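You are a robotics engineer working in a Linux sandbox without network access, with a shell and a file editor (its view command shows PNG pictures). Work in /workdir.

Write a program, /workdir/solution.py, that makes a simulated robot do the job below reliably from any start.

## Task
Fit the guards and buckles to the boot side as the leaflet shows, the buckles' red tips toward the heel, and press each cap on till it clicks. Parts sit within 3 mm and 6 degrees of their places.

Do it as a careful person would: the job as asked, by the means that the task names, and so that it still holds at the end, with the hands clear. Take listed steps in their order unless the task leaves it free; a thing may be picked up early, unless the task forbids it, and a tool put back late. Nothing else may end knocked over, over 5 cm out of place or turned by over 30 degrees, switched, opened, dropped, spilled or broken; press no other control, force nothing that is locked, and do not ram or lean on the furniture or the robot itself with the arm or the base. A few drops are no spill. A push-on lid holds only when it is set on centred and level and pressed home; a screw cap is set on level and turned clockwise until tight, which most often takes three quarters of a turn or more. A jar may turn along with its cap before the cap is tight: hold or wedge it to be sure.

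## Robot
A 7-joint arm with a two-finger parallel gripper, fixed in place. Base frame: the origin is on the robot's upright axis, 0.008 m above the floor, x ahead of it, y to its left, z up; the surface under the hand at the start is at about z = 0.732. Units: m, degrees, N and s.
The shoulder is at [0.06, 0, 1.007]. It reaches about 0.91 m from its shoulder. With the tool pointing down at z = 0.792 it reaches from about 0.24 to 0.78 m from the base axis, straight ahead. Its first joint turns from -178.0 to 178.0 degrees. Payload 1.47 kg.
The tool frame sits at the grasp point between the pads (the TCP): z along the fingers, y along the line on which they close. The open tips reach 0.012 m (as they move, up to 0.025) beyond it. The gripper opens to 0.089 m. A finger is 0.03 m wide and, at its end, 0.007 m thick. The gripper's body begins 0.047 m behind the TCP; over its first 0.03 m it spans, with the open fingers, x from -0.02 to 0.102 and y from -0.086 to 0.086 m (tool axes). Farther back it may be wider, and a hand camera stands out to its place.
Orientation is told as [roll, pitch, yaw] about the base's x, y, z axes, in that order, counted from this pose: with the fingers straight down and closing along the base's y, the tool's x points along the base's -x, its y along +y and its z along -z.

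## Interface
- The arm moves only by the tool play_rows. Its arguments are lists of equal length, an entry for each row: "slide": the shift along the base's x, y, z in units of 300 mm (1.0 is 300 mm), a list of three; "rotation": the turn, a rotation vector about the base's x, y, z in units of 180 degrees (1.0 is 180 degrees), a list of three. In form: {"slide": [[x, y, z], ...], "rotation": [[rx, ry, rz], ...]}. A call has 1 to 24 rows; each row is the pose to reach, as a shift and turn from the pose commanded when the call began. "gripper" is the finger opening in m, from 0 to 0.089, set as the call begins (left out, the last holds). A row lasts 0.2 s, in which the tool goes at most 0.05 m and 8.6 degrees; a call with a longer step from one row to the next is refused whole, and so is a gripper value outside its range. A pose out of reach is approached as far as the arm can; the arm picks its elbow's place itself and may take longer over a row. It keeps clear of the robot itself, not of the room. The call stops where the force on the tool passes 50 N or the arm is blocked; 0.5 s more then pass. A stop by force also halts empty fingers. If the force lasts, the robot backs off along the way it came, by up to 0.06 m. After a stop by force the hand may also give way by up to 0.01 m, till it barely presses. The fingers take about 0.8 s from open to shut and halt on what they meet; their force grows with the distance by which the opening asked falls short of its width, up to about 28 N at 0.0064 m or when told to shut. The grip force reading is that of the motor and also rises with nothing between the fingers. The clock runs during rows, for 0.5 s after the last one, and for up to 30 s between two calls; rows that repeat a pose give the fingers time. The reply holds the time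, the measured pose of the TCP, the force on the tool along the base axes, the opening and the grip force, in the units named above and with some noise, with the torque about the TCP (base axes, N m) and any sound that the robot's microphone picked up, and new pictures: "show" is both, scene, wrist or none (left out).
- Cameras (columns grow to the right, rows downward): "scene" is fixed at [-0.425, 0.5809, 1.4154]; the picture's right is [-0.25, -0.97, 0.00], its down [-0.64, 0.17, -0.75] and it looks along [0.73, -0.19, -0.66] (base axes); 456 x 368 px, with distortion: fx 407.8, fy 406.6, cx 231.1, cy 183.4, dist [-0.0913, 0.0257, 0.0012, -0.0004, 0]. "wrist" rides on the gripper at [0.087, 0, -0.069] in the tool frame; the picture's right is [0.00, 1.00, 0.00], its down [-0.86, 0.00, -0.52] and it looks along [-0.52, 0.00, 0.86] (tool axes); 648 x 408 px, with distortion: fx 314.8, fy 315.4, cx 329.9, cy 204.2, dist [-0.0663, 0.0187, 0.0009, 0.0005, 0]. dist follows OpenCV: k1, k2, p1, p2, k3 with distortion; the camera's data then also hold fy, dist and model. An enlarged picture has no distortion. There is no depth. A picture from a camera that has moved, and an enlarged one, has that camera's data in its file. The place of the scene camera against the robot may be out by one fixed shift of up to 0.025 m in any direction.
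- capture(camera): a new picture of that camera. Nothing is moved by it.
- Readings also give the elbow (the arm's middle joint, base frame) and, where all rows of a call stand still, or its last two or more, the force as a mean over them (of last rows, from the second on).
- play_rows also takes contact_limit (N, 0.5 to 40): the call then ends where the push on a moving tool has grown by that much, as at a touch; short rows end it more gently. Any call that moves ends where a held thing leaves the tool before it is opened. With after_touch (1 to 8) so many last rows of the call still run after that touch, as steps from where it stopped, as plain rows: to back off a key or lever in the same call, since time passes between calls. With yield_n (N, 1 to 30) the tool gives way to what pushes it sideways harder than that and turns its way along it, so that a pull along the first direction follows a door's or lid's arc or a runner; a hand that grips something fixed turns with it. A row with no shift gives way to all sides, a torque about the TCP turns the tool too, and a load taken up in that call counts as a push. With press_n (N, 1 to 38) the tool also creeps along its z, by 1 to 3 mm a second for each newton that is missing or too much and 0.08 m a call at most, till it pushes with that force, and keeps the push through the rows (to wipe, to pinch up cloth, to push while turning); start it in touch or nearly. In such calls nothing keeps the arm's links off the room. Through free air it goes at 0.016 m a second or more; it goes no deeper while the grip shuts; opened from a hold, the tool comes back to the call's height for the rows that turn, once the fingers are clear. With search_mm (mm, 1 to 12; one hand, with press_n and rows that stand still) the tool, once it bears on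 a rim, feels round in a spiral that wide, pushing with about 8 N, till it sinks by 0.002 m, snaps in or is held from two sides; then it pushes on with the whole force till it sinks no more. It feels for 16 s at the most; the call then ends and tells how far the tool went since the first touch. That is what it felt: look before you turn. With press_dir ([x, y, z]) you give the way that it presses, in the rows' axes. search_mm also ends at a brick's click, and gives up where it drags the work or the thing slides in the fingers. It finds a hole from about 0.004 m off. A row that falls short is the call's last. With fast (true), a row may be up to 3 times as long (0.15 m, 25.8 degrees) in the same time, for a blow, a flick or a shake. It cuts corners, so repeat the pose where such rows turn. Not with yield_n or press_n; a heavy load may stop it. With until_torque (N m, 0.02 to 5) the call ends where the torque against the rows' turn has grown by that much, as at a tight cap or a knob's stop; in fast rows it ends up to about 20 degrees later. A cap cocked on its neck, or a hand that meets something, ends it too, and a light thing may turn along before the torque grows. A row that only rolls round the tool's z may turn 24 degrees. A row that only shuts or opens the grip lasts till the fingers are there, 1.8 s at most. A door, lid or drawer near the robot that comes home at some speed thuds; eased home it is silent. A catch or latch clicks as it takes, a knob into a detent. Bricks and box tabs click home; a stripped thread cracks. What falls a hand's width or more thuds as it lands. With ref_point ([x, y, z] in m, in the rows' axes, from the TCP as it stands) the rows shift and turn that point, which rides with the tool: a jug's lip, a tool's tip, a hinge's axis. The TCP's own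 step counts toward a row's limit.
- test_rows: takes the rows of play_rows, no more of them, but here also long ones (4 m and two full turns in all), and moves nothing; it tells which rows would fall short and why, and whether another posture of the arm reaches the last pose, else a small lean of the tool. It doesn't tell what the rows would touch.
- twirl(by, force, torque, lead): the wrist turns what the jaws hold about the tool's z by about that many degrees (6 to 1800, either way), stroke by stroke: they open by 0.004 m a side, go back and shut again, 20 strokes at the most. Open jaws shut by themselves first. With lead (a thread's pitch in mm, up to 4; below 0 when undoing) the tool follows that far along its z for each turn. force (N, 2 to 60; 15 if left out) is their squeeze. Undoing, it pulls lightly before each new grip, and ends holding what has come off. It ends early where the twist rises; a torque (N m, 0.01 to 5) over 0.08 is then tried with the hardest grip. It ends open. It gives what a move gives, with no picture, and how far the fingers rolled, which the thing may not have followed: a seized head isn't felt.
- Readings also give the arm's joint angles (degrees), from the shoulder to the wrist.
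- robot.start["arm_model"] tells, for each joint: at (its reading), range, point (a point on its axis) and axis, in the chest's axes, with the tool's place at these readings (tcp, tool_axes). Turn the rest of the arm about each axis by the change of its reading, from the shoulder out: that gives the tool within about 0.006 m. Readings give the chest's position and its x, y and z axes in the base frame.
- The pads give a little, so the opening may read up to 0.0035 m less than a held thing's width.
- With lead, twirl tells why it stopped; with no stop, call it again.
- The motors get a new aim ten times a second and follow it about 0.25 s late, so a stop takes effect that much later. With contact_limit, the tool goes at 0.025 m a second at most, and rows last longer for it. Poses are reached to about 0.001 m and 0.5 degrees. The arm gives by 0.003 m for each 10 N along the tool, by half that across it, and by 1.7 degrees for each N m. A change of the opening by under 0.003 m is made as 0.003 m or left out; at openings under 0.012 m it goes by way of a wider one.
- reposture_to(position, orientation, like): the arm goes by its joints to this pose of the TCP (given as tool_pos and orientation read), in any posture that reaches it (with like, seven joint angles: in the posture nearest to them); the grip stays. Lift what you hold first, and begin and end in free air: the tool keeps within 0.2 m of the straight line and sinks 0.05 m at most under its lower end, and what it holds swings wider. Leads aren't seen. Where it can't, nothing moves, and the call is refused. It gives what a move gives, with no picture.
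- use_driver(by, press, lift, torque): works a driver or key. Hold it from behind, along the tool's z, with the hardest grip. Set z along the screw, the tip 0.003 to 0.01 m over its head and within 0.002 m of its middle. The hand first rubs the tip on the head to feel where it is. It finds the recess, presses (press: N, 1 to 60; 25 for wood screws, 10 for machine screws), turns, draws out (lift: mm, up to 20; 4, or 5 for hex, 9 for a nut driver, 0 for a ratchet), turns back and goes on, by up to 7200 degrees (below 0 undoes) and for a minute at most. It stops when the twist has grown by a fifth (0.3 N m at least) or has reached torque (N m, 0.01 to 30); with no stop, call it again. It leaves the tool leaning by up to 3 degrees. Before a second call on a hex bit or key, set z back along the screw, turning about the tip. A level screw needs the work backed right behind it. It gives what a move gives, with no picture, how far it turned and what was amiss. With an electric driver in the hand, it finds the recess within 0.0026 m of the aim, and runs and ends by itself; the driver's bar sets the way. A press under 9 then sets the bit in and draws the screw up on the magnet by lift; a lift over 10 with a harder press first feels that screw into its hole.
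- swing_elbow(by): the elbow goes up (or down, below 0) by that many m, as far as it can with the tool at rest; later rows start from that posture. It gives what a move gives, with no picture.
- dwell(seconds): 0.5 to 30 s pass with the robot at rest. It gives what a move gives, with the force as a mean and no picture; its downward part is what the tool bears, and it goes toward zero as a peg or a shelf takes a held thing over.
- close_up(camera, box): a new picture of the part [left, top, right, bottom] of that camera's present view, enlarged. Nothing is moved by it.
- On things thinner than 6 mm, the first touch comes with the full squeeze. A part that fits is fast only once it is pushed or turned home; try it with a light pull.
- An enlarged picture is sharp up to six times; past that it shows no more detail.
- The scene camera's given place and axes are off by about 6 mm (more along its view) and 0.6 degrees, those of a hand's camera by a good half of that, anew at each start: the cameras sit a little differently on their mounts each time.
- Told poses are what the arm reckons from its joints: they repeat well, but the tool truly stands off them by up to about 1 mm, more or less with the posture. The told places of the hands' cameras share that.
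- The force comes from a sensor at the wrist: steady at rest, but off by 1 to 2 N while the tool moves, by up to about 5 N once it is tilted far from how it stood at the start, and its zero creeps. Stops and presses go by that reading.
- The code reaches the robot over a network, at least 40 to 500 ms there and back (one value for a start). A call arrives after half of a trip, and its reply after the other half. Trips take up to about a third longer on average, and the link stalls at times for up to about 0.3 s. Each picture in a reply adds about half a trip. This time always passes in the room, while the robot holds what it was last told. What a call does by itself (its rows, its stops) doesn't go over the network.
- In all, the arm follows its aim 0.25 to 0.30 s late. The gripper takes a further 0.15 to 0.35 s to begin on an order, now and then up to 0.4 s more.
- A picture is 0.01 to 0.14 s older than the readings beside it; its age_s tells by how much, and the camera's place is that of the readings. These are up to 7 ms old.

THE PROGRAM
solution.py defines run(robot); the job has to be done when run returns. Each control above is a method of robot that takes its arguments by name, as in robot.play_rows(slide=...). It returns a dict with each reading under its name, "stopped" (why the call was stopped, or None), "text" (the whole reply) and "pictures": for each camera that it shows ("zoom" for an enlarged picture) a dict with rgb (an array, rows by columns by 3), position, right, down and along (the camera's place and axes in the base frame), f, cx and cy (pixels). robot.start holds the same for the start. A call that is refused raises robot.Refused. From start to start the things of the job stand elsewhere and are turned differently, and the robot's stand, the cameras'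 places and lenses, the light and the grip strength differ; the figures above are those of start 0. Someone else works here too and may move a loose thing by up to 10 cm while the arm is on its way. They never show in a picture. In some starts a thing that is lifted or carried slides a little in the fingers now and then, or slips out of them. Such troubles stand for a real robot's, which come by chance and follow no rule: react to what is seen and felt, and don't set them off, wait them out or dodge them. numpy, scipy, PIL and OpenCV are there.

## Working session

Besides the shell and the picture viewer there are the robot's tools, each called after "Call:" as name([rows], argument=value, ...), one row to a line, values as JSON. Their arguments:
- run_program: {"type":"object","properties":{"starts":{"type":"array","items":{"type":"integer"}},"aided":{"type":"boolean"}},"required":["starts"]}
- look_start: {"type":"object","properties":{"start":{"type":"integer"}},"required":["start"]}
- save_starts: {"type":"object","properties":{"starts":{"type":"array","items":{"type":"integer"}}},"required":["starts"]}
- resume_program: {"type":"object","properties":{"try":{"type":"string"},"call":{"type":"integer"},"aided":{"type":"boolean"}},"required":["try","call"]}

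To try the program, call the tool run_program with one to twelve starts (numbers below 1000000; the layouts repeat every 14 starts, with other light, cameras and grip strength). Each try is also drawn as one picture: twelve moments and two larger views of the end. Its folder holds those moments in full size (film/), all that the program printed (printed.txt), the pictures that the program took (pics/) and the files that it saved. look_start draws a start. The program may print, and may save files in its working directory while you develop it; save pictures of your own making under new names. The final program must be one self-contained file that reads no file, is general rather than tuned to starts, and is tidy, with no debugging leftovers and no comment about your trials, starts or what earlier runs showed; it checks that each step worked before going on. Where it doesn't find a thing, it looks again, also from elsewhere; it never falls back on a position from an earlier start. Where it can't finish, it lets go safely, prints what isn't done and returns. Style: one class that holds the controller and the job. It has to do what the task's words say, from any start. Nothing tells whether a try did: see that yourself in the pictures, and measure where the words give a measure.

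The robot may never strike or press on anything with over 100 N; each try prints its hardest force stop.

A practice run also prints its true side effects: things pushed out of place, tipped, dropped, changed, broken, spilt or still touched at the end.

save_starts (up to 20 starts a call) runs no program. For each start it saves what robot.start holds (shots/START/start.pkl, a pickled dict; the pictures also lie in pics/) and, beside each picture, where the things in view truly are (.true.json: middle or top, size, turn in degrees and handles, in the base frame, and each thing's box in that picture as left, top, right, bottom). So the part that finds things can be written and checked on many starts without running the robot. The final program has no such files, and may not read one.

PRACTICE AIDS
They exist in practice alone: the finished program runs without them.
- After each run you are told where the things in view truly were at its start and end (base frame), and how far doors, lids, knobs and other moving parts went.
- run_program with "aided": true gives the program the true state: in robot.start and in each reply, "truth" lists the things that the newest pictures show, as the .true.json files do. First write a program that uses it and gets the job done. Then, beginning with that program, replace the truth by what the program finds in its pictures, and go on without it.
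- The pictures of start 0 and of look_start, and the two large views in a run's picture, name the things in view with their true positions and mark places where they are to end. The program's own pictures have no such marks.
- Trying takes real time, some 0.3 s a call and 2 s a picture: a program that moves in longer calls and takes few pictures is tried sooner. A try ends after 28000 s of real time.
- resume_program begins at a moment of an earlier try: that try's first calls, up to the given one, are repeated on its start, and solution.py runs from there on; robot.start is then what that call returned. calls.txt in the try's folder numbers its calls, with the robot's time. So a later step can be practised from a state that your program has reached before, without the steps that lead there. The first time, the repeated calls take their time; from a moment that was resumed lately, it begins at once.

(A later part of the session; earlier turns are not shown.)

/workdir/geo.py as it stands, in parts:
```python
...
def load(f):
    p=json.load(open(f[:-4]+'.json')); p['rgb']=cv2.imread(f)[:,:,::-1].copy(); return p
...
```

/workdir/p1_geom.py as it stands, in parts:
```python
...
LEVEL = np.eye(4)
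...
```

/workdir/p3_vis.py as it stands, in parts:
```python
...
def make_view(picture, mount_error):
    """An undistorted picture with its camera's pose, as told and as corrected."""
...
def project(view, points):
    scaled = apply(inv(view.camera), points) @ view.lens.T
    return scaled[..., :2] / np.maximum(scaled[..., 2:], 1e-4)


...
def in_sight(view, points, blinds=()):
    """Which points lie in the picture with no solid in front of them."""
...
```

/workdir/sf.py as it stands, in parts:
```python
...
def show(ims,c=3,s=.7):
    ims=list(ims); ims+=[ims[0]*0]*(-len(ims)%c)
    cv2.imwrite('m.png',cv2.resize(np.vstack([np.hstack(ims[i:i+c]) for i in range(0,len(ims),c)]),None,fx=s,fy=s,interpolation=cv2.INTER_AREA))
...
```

View /workdir/end_scene.png

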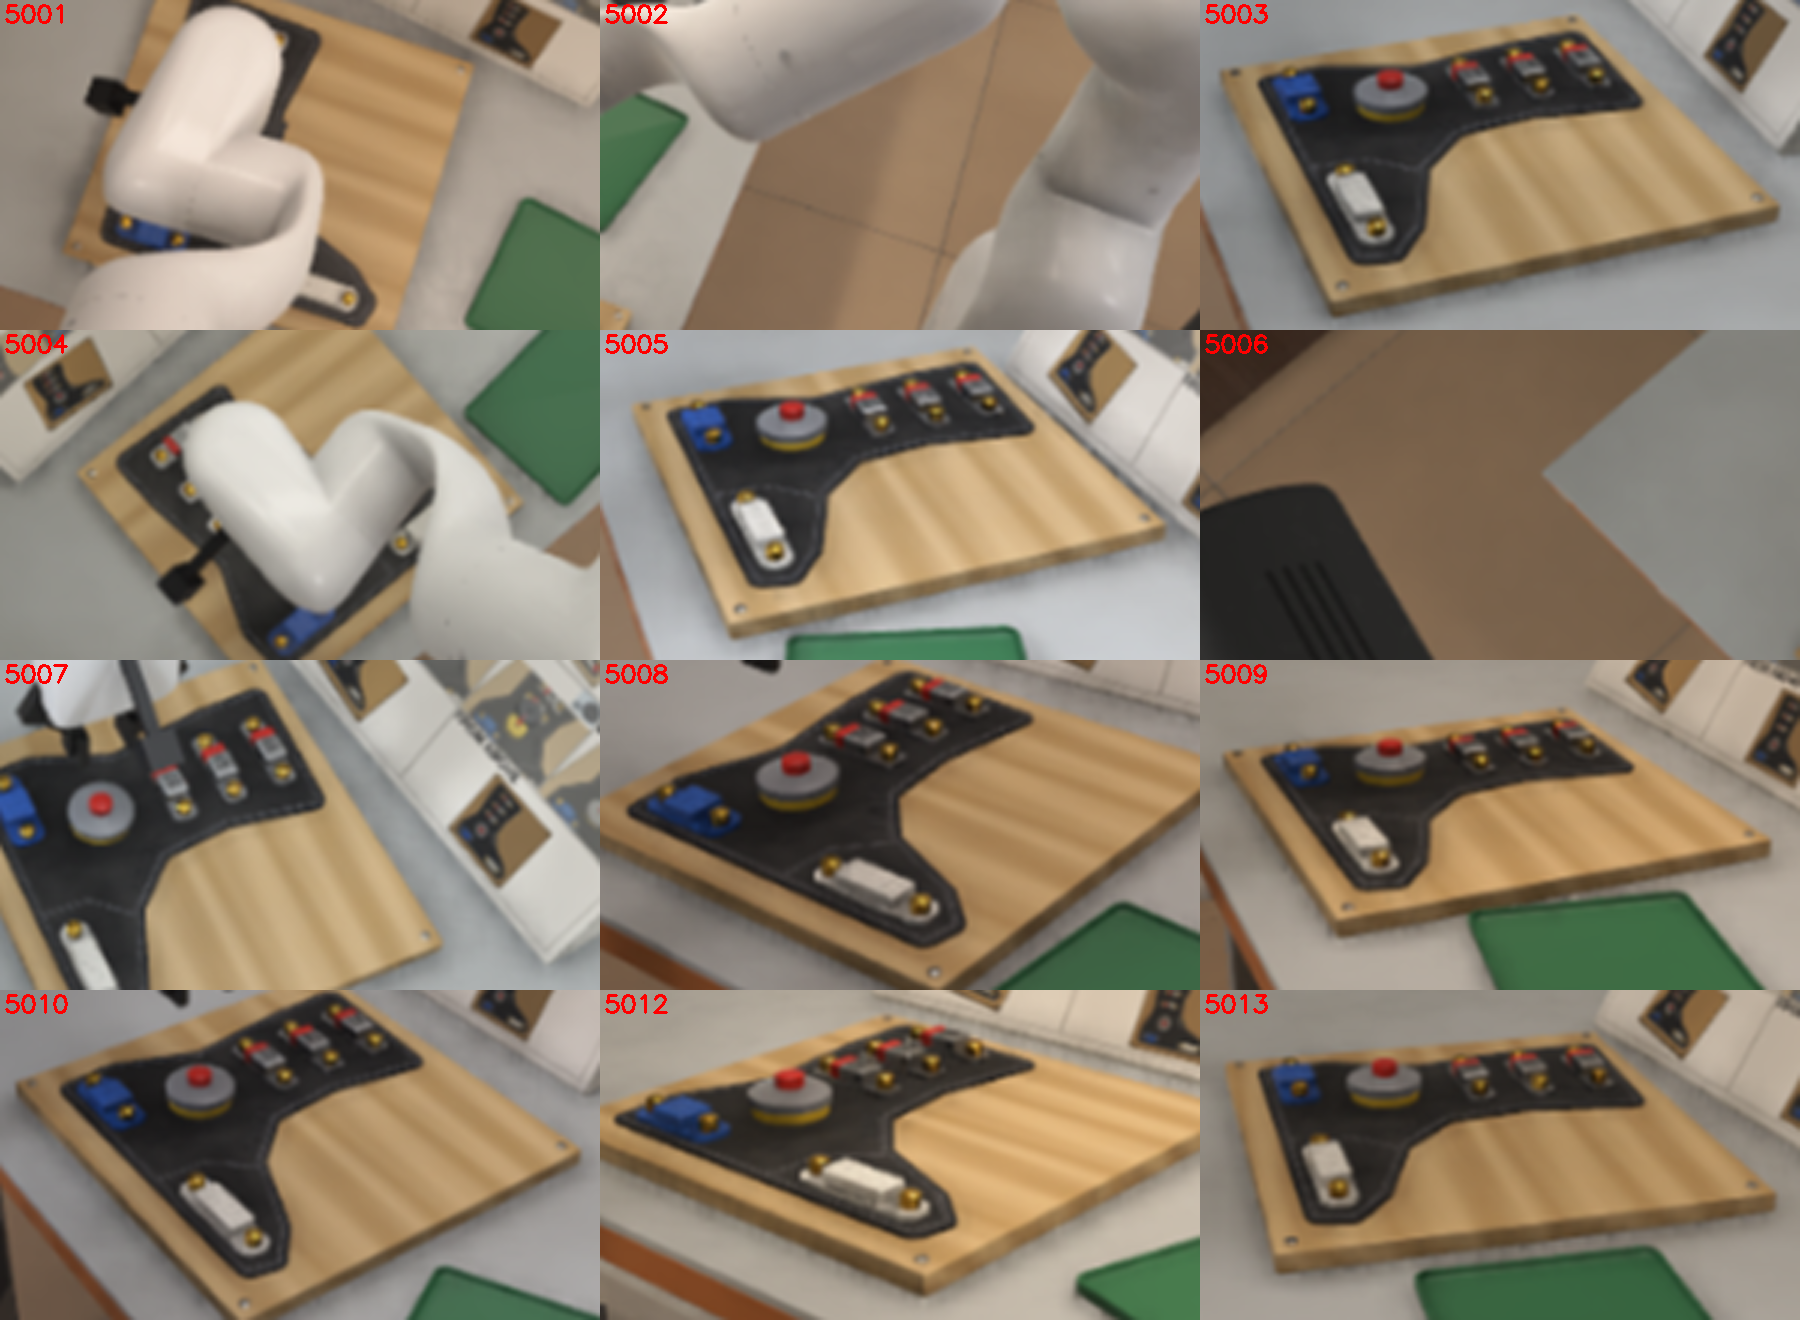

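View /workdir/end_wrist.png

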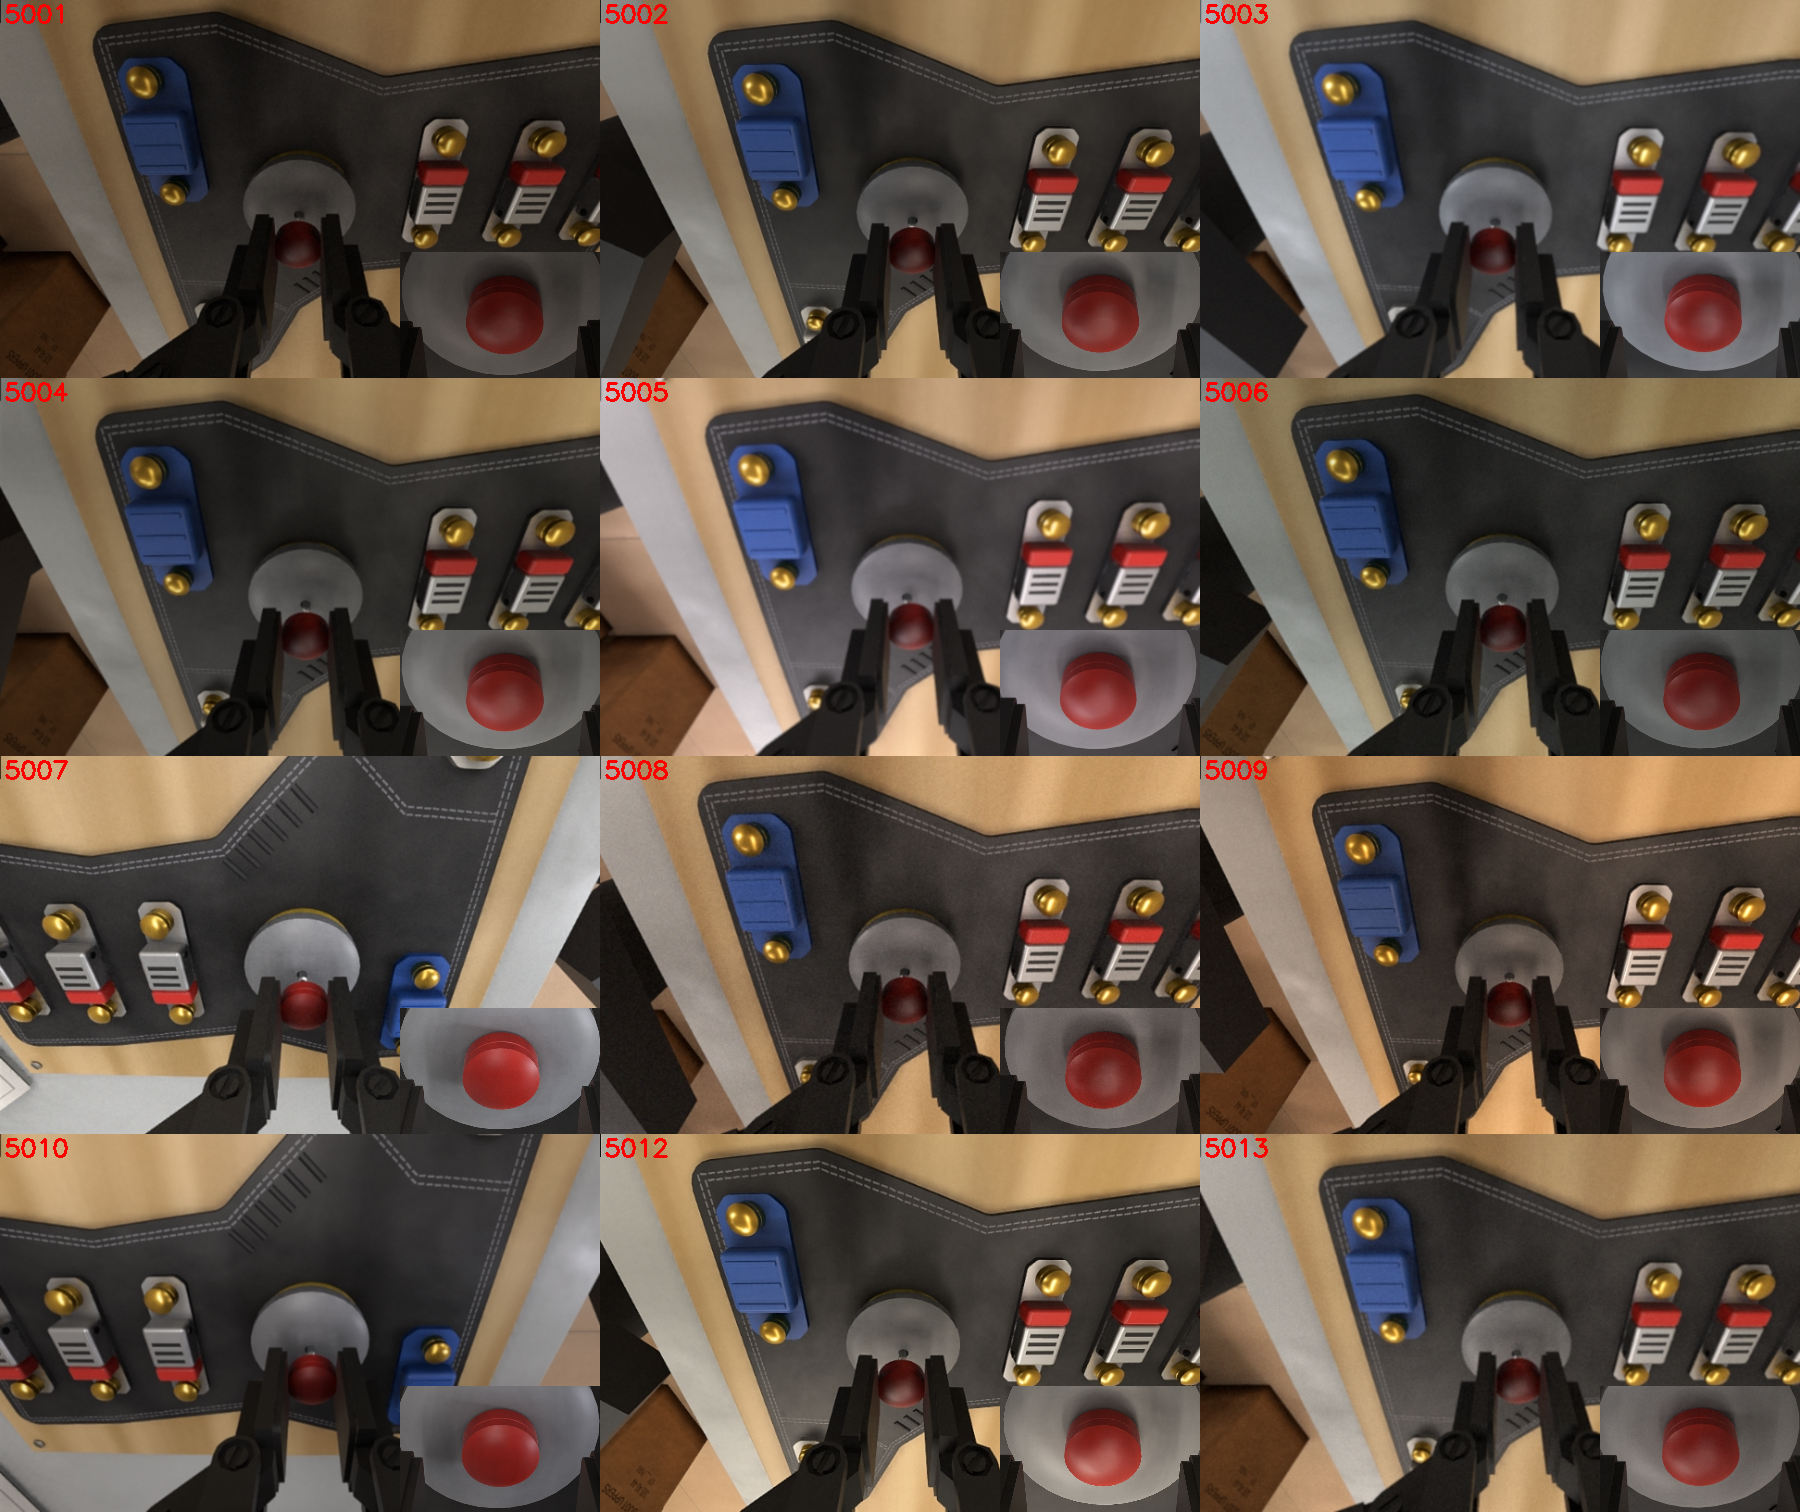

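```bash
cd /workdir && python3 -c "
import cv2,glob,numpy as np
cv2.imwrite('m.png',np.hstack([cv2.resize(cv2.imread(sorted(glob.glob(f'runs/039_start{s}/film/*.png'))[-1]),(912,736),interpolation=cv2.INTER_CUBIC) for s in (5002,5006)]))"; cmp solution.py runs/039_start5013/solution.py && echo same; cat runs/039_start*/printed.txt | sed 's/the [a-z ]*\(slipped\|isn.t where\|isn.t seen\).*/\1/; s/\(missed\|get down\).*/\1/' | sort | uniq -c; grep -l slipped runs/039_start*/printed.txt | wc -l
```

```text
same
      1 isn't seen
      3 isn't where
      7 slipped
      2 the fingers didn't get down
      2 the fingers missed
4
```

View /workdir/m.png

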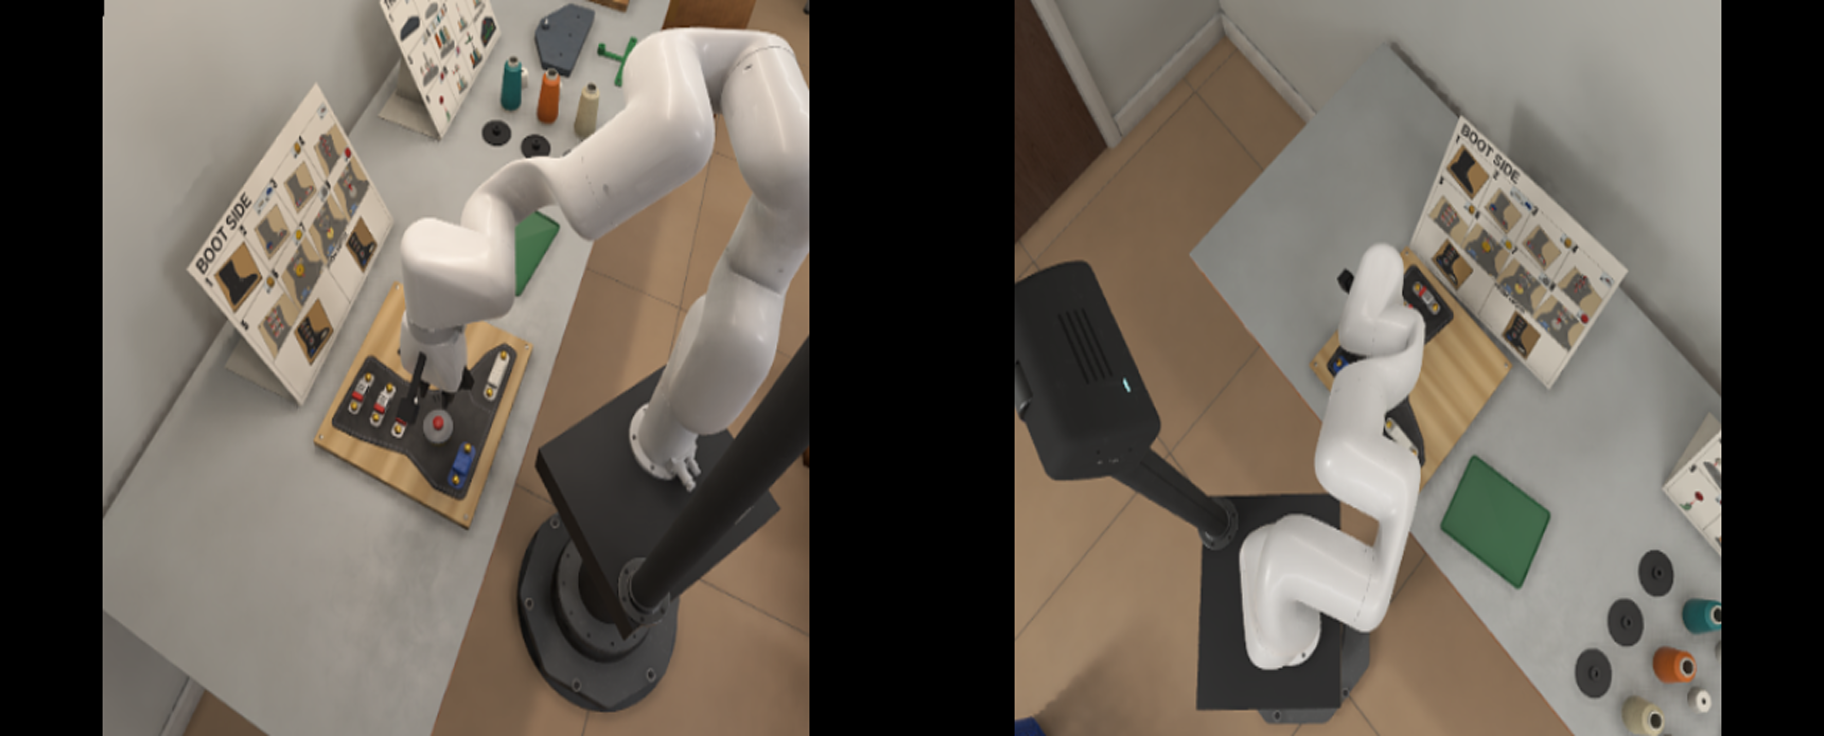

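```bash
cd /workdir && cat > t7.py <<'P'
exec(open('sf.py').read())
ims=[]
for s,p in ((5006,[.327,.275,.771]),(5001,[.455,.017,.761])):
    L=[]
    for f in sorted(glob.glob(f'runs/039_start{s}/pics/*.png')):
        if 'scene' in f: continue
        v=make_view(geo.load(f),LEVEL); q=project(v,np.array(p))
        if in_sight(v,np.array(p)) and (q[1]<230 or 'zoom' in f) and 20<q[0]<628 and 20<q[1]<388: L.append((f,q))
    f,q=L[-1]; im=cv2.imread(f); cv2.drawMarker(im,tuple(map(int,q)),(255,0,255),markerSize=8); cv2.putText(im,f[9:],(4,20),0,.6,(0,0,255),2); ims.append(cv2.resize(im,(648,408)))
show(ims,2,.8)
P
python3 t7.py
```

```text
(no output)
```

View /workdir/m.png

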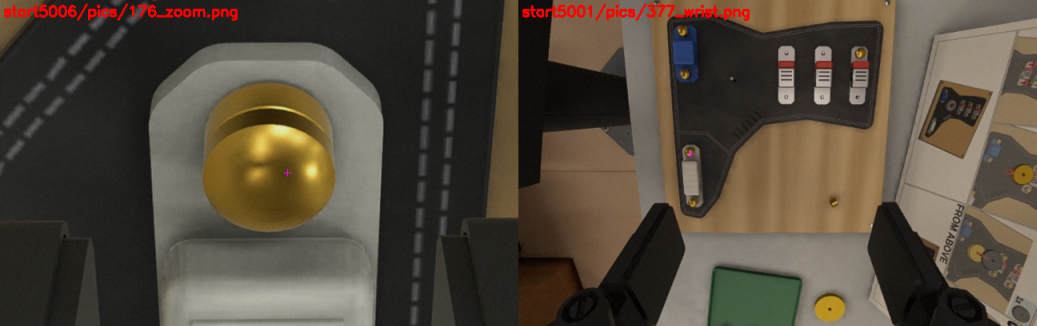

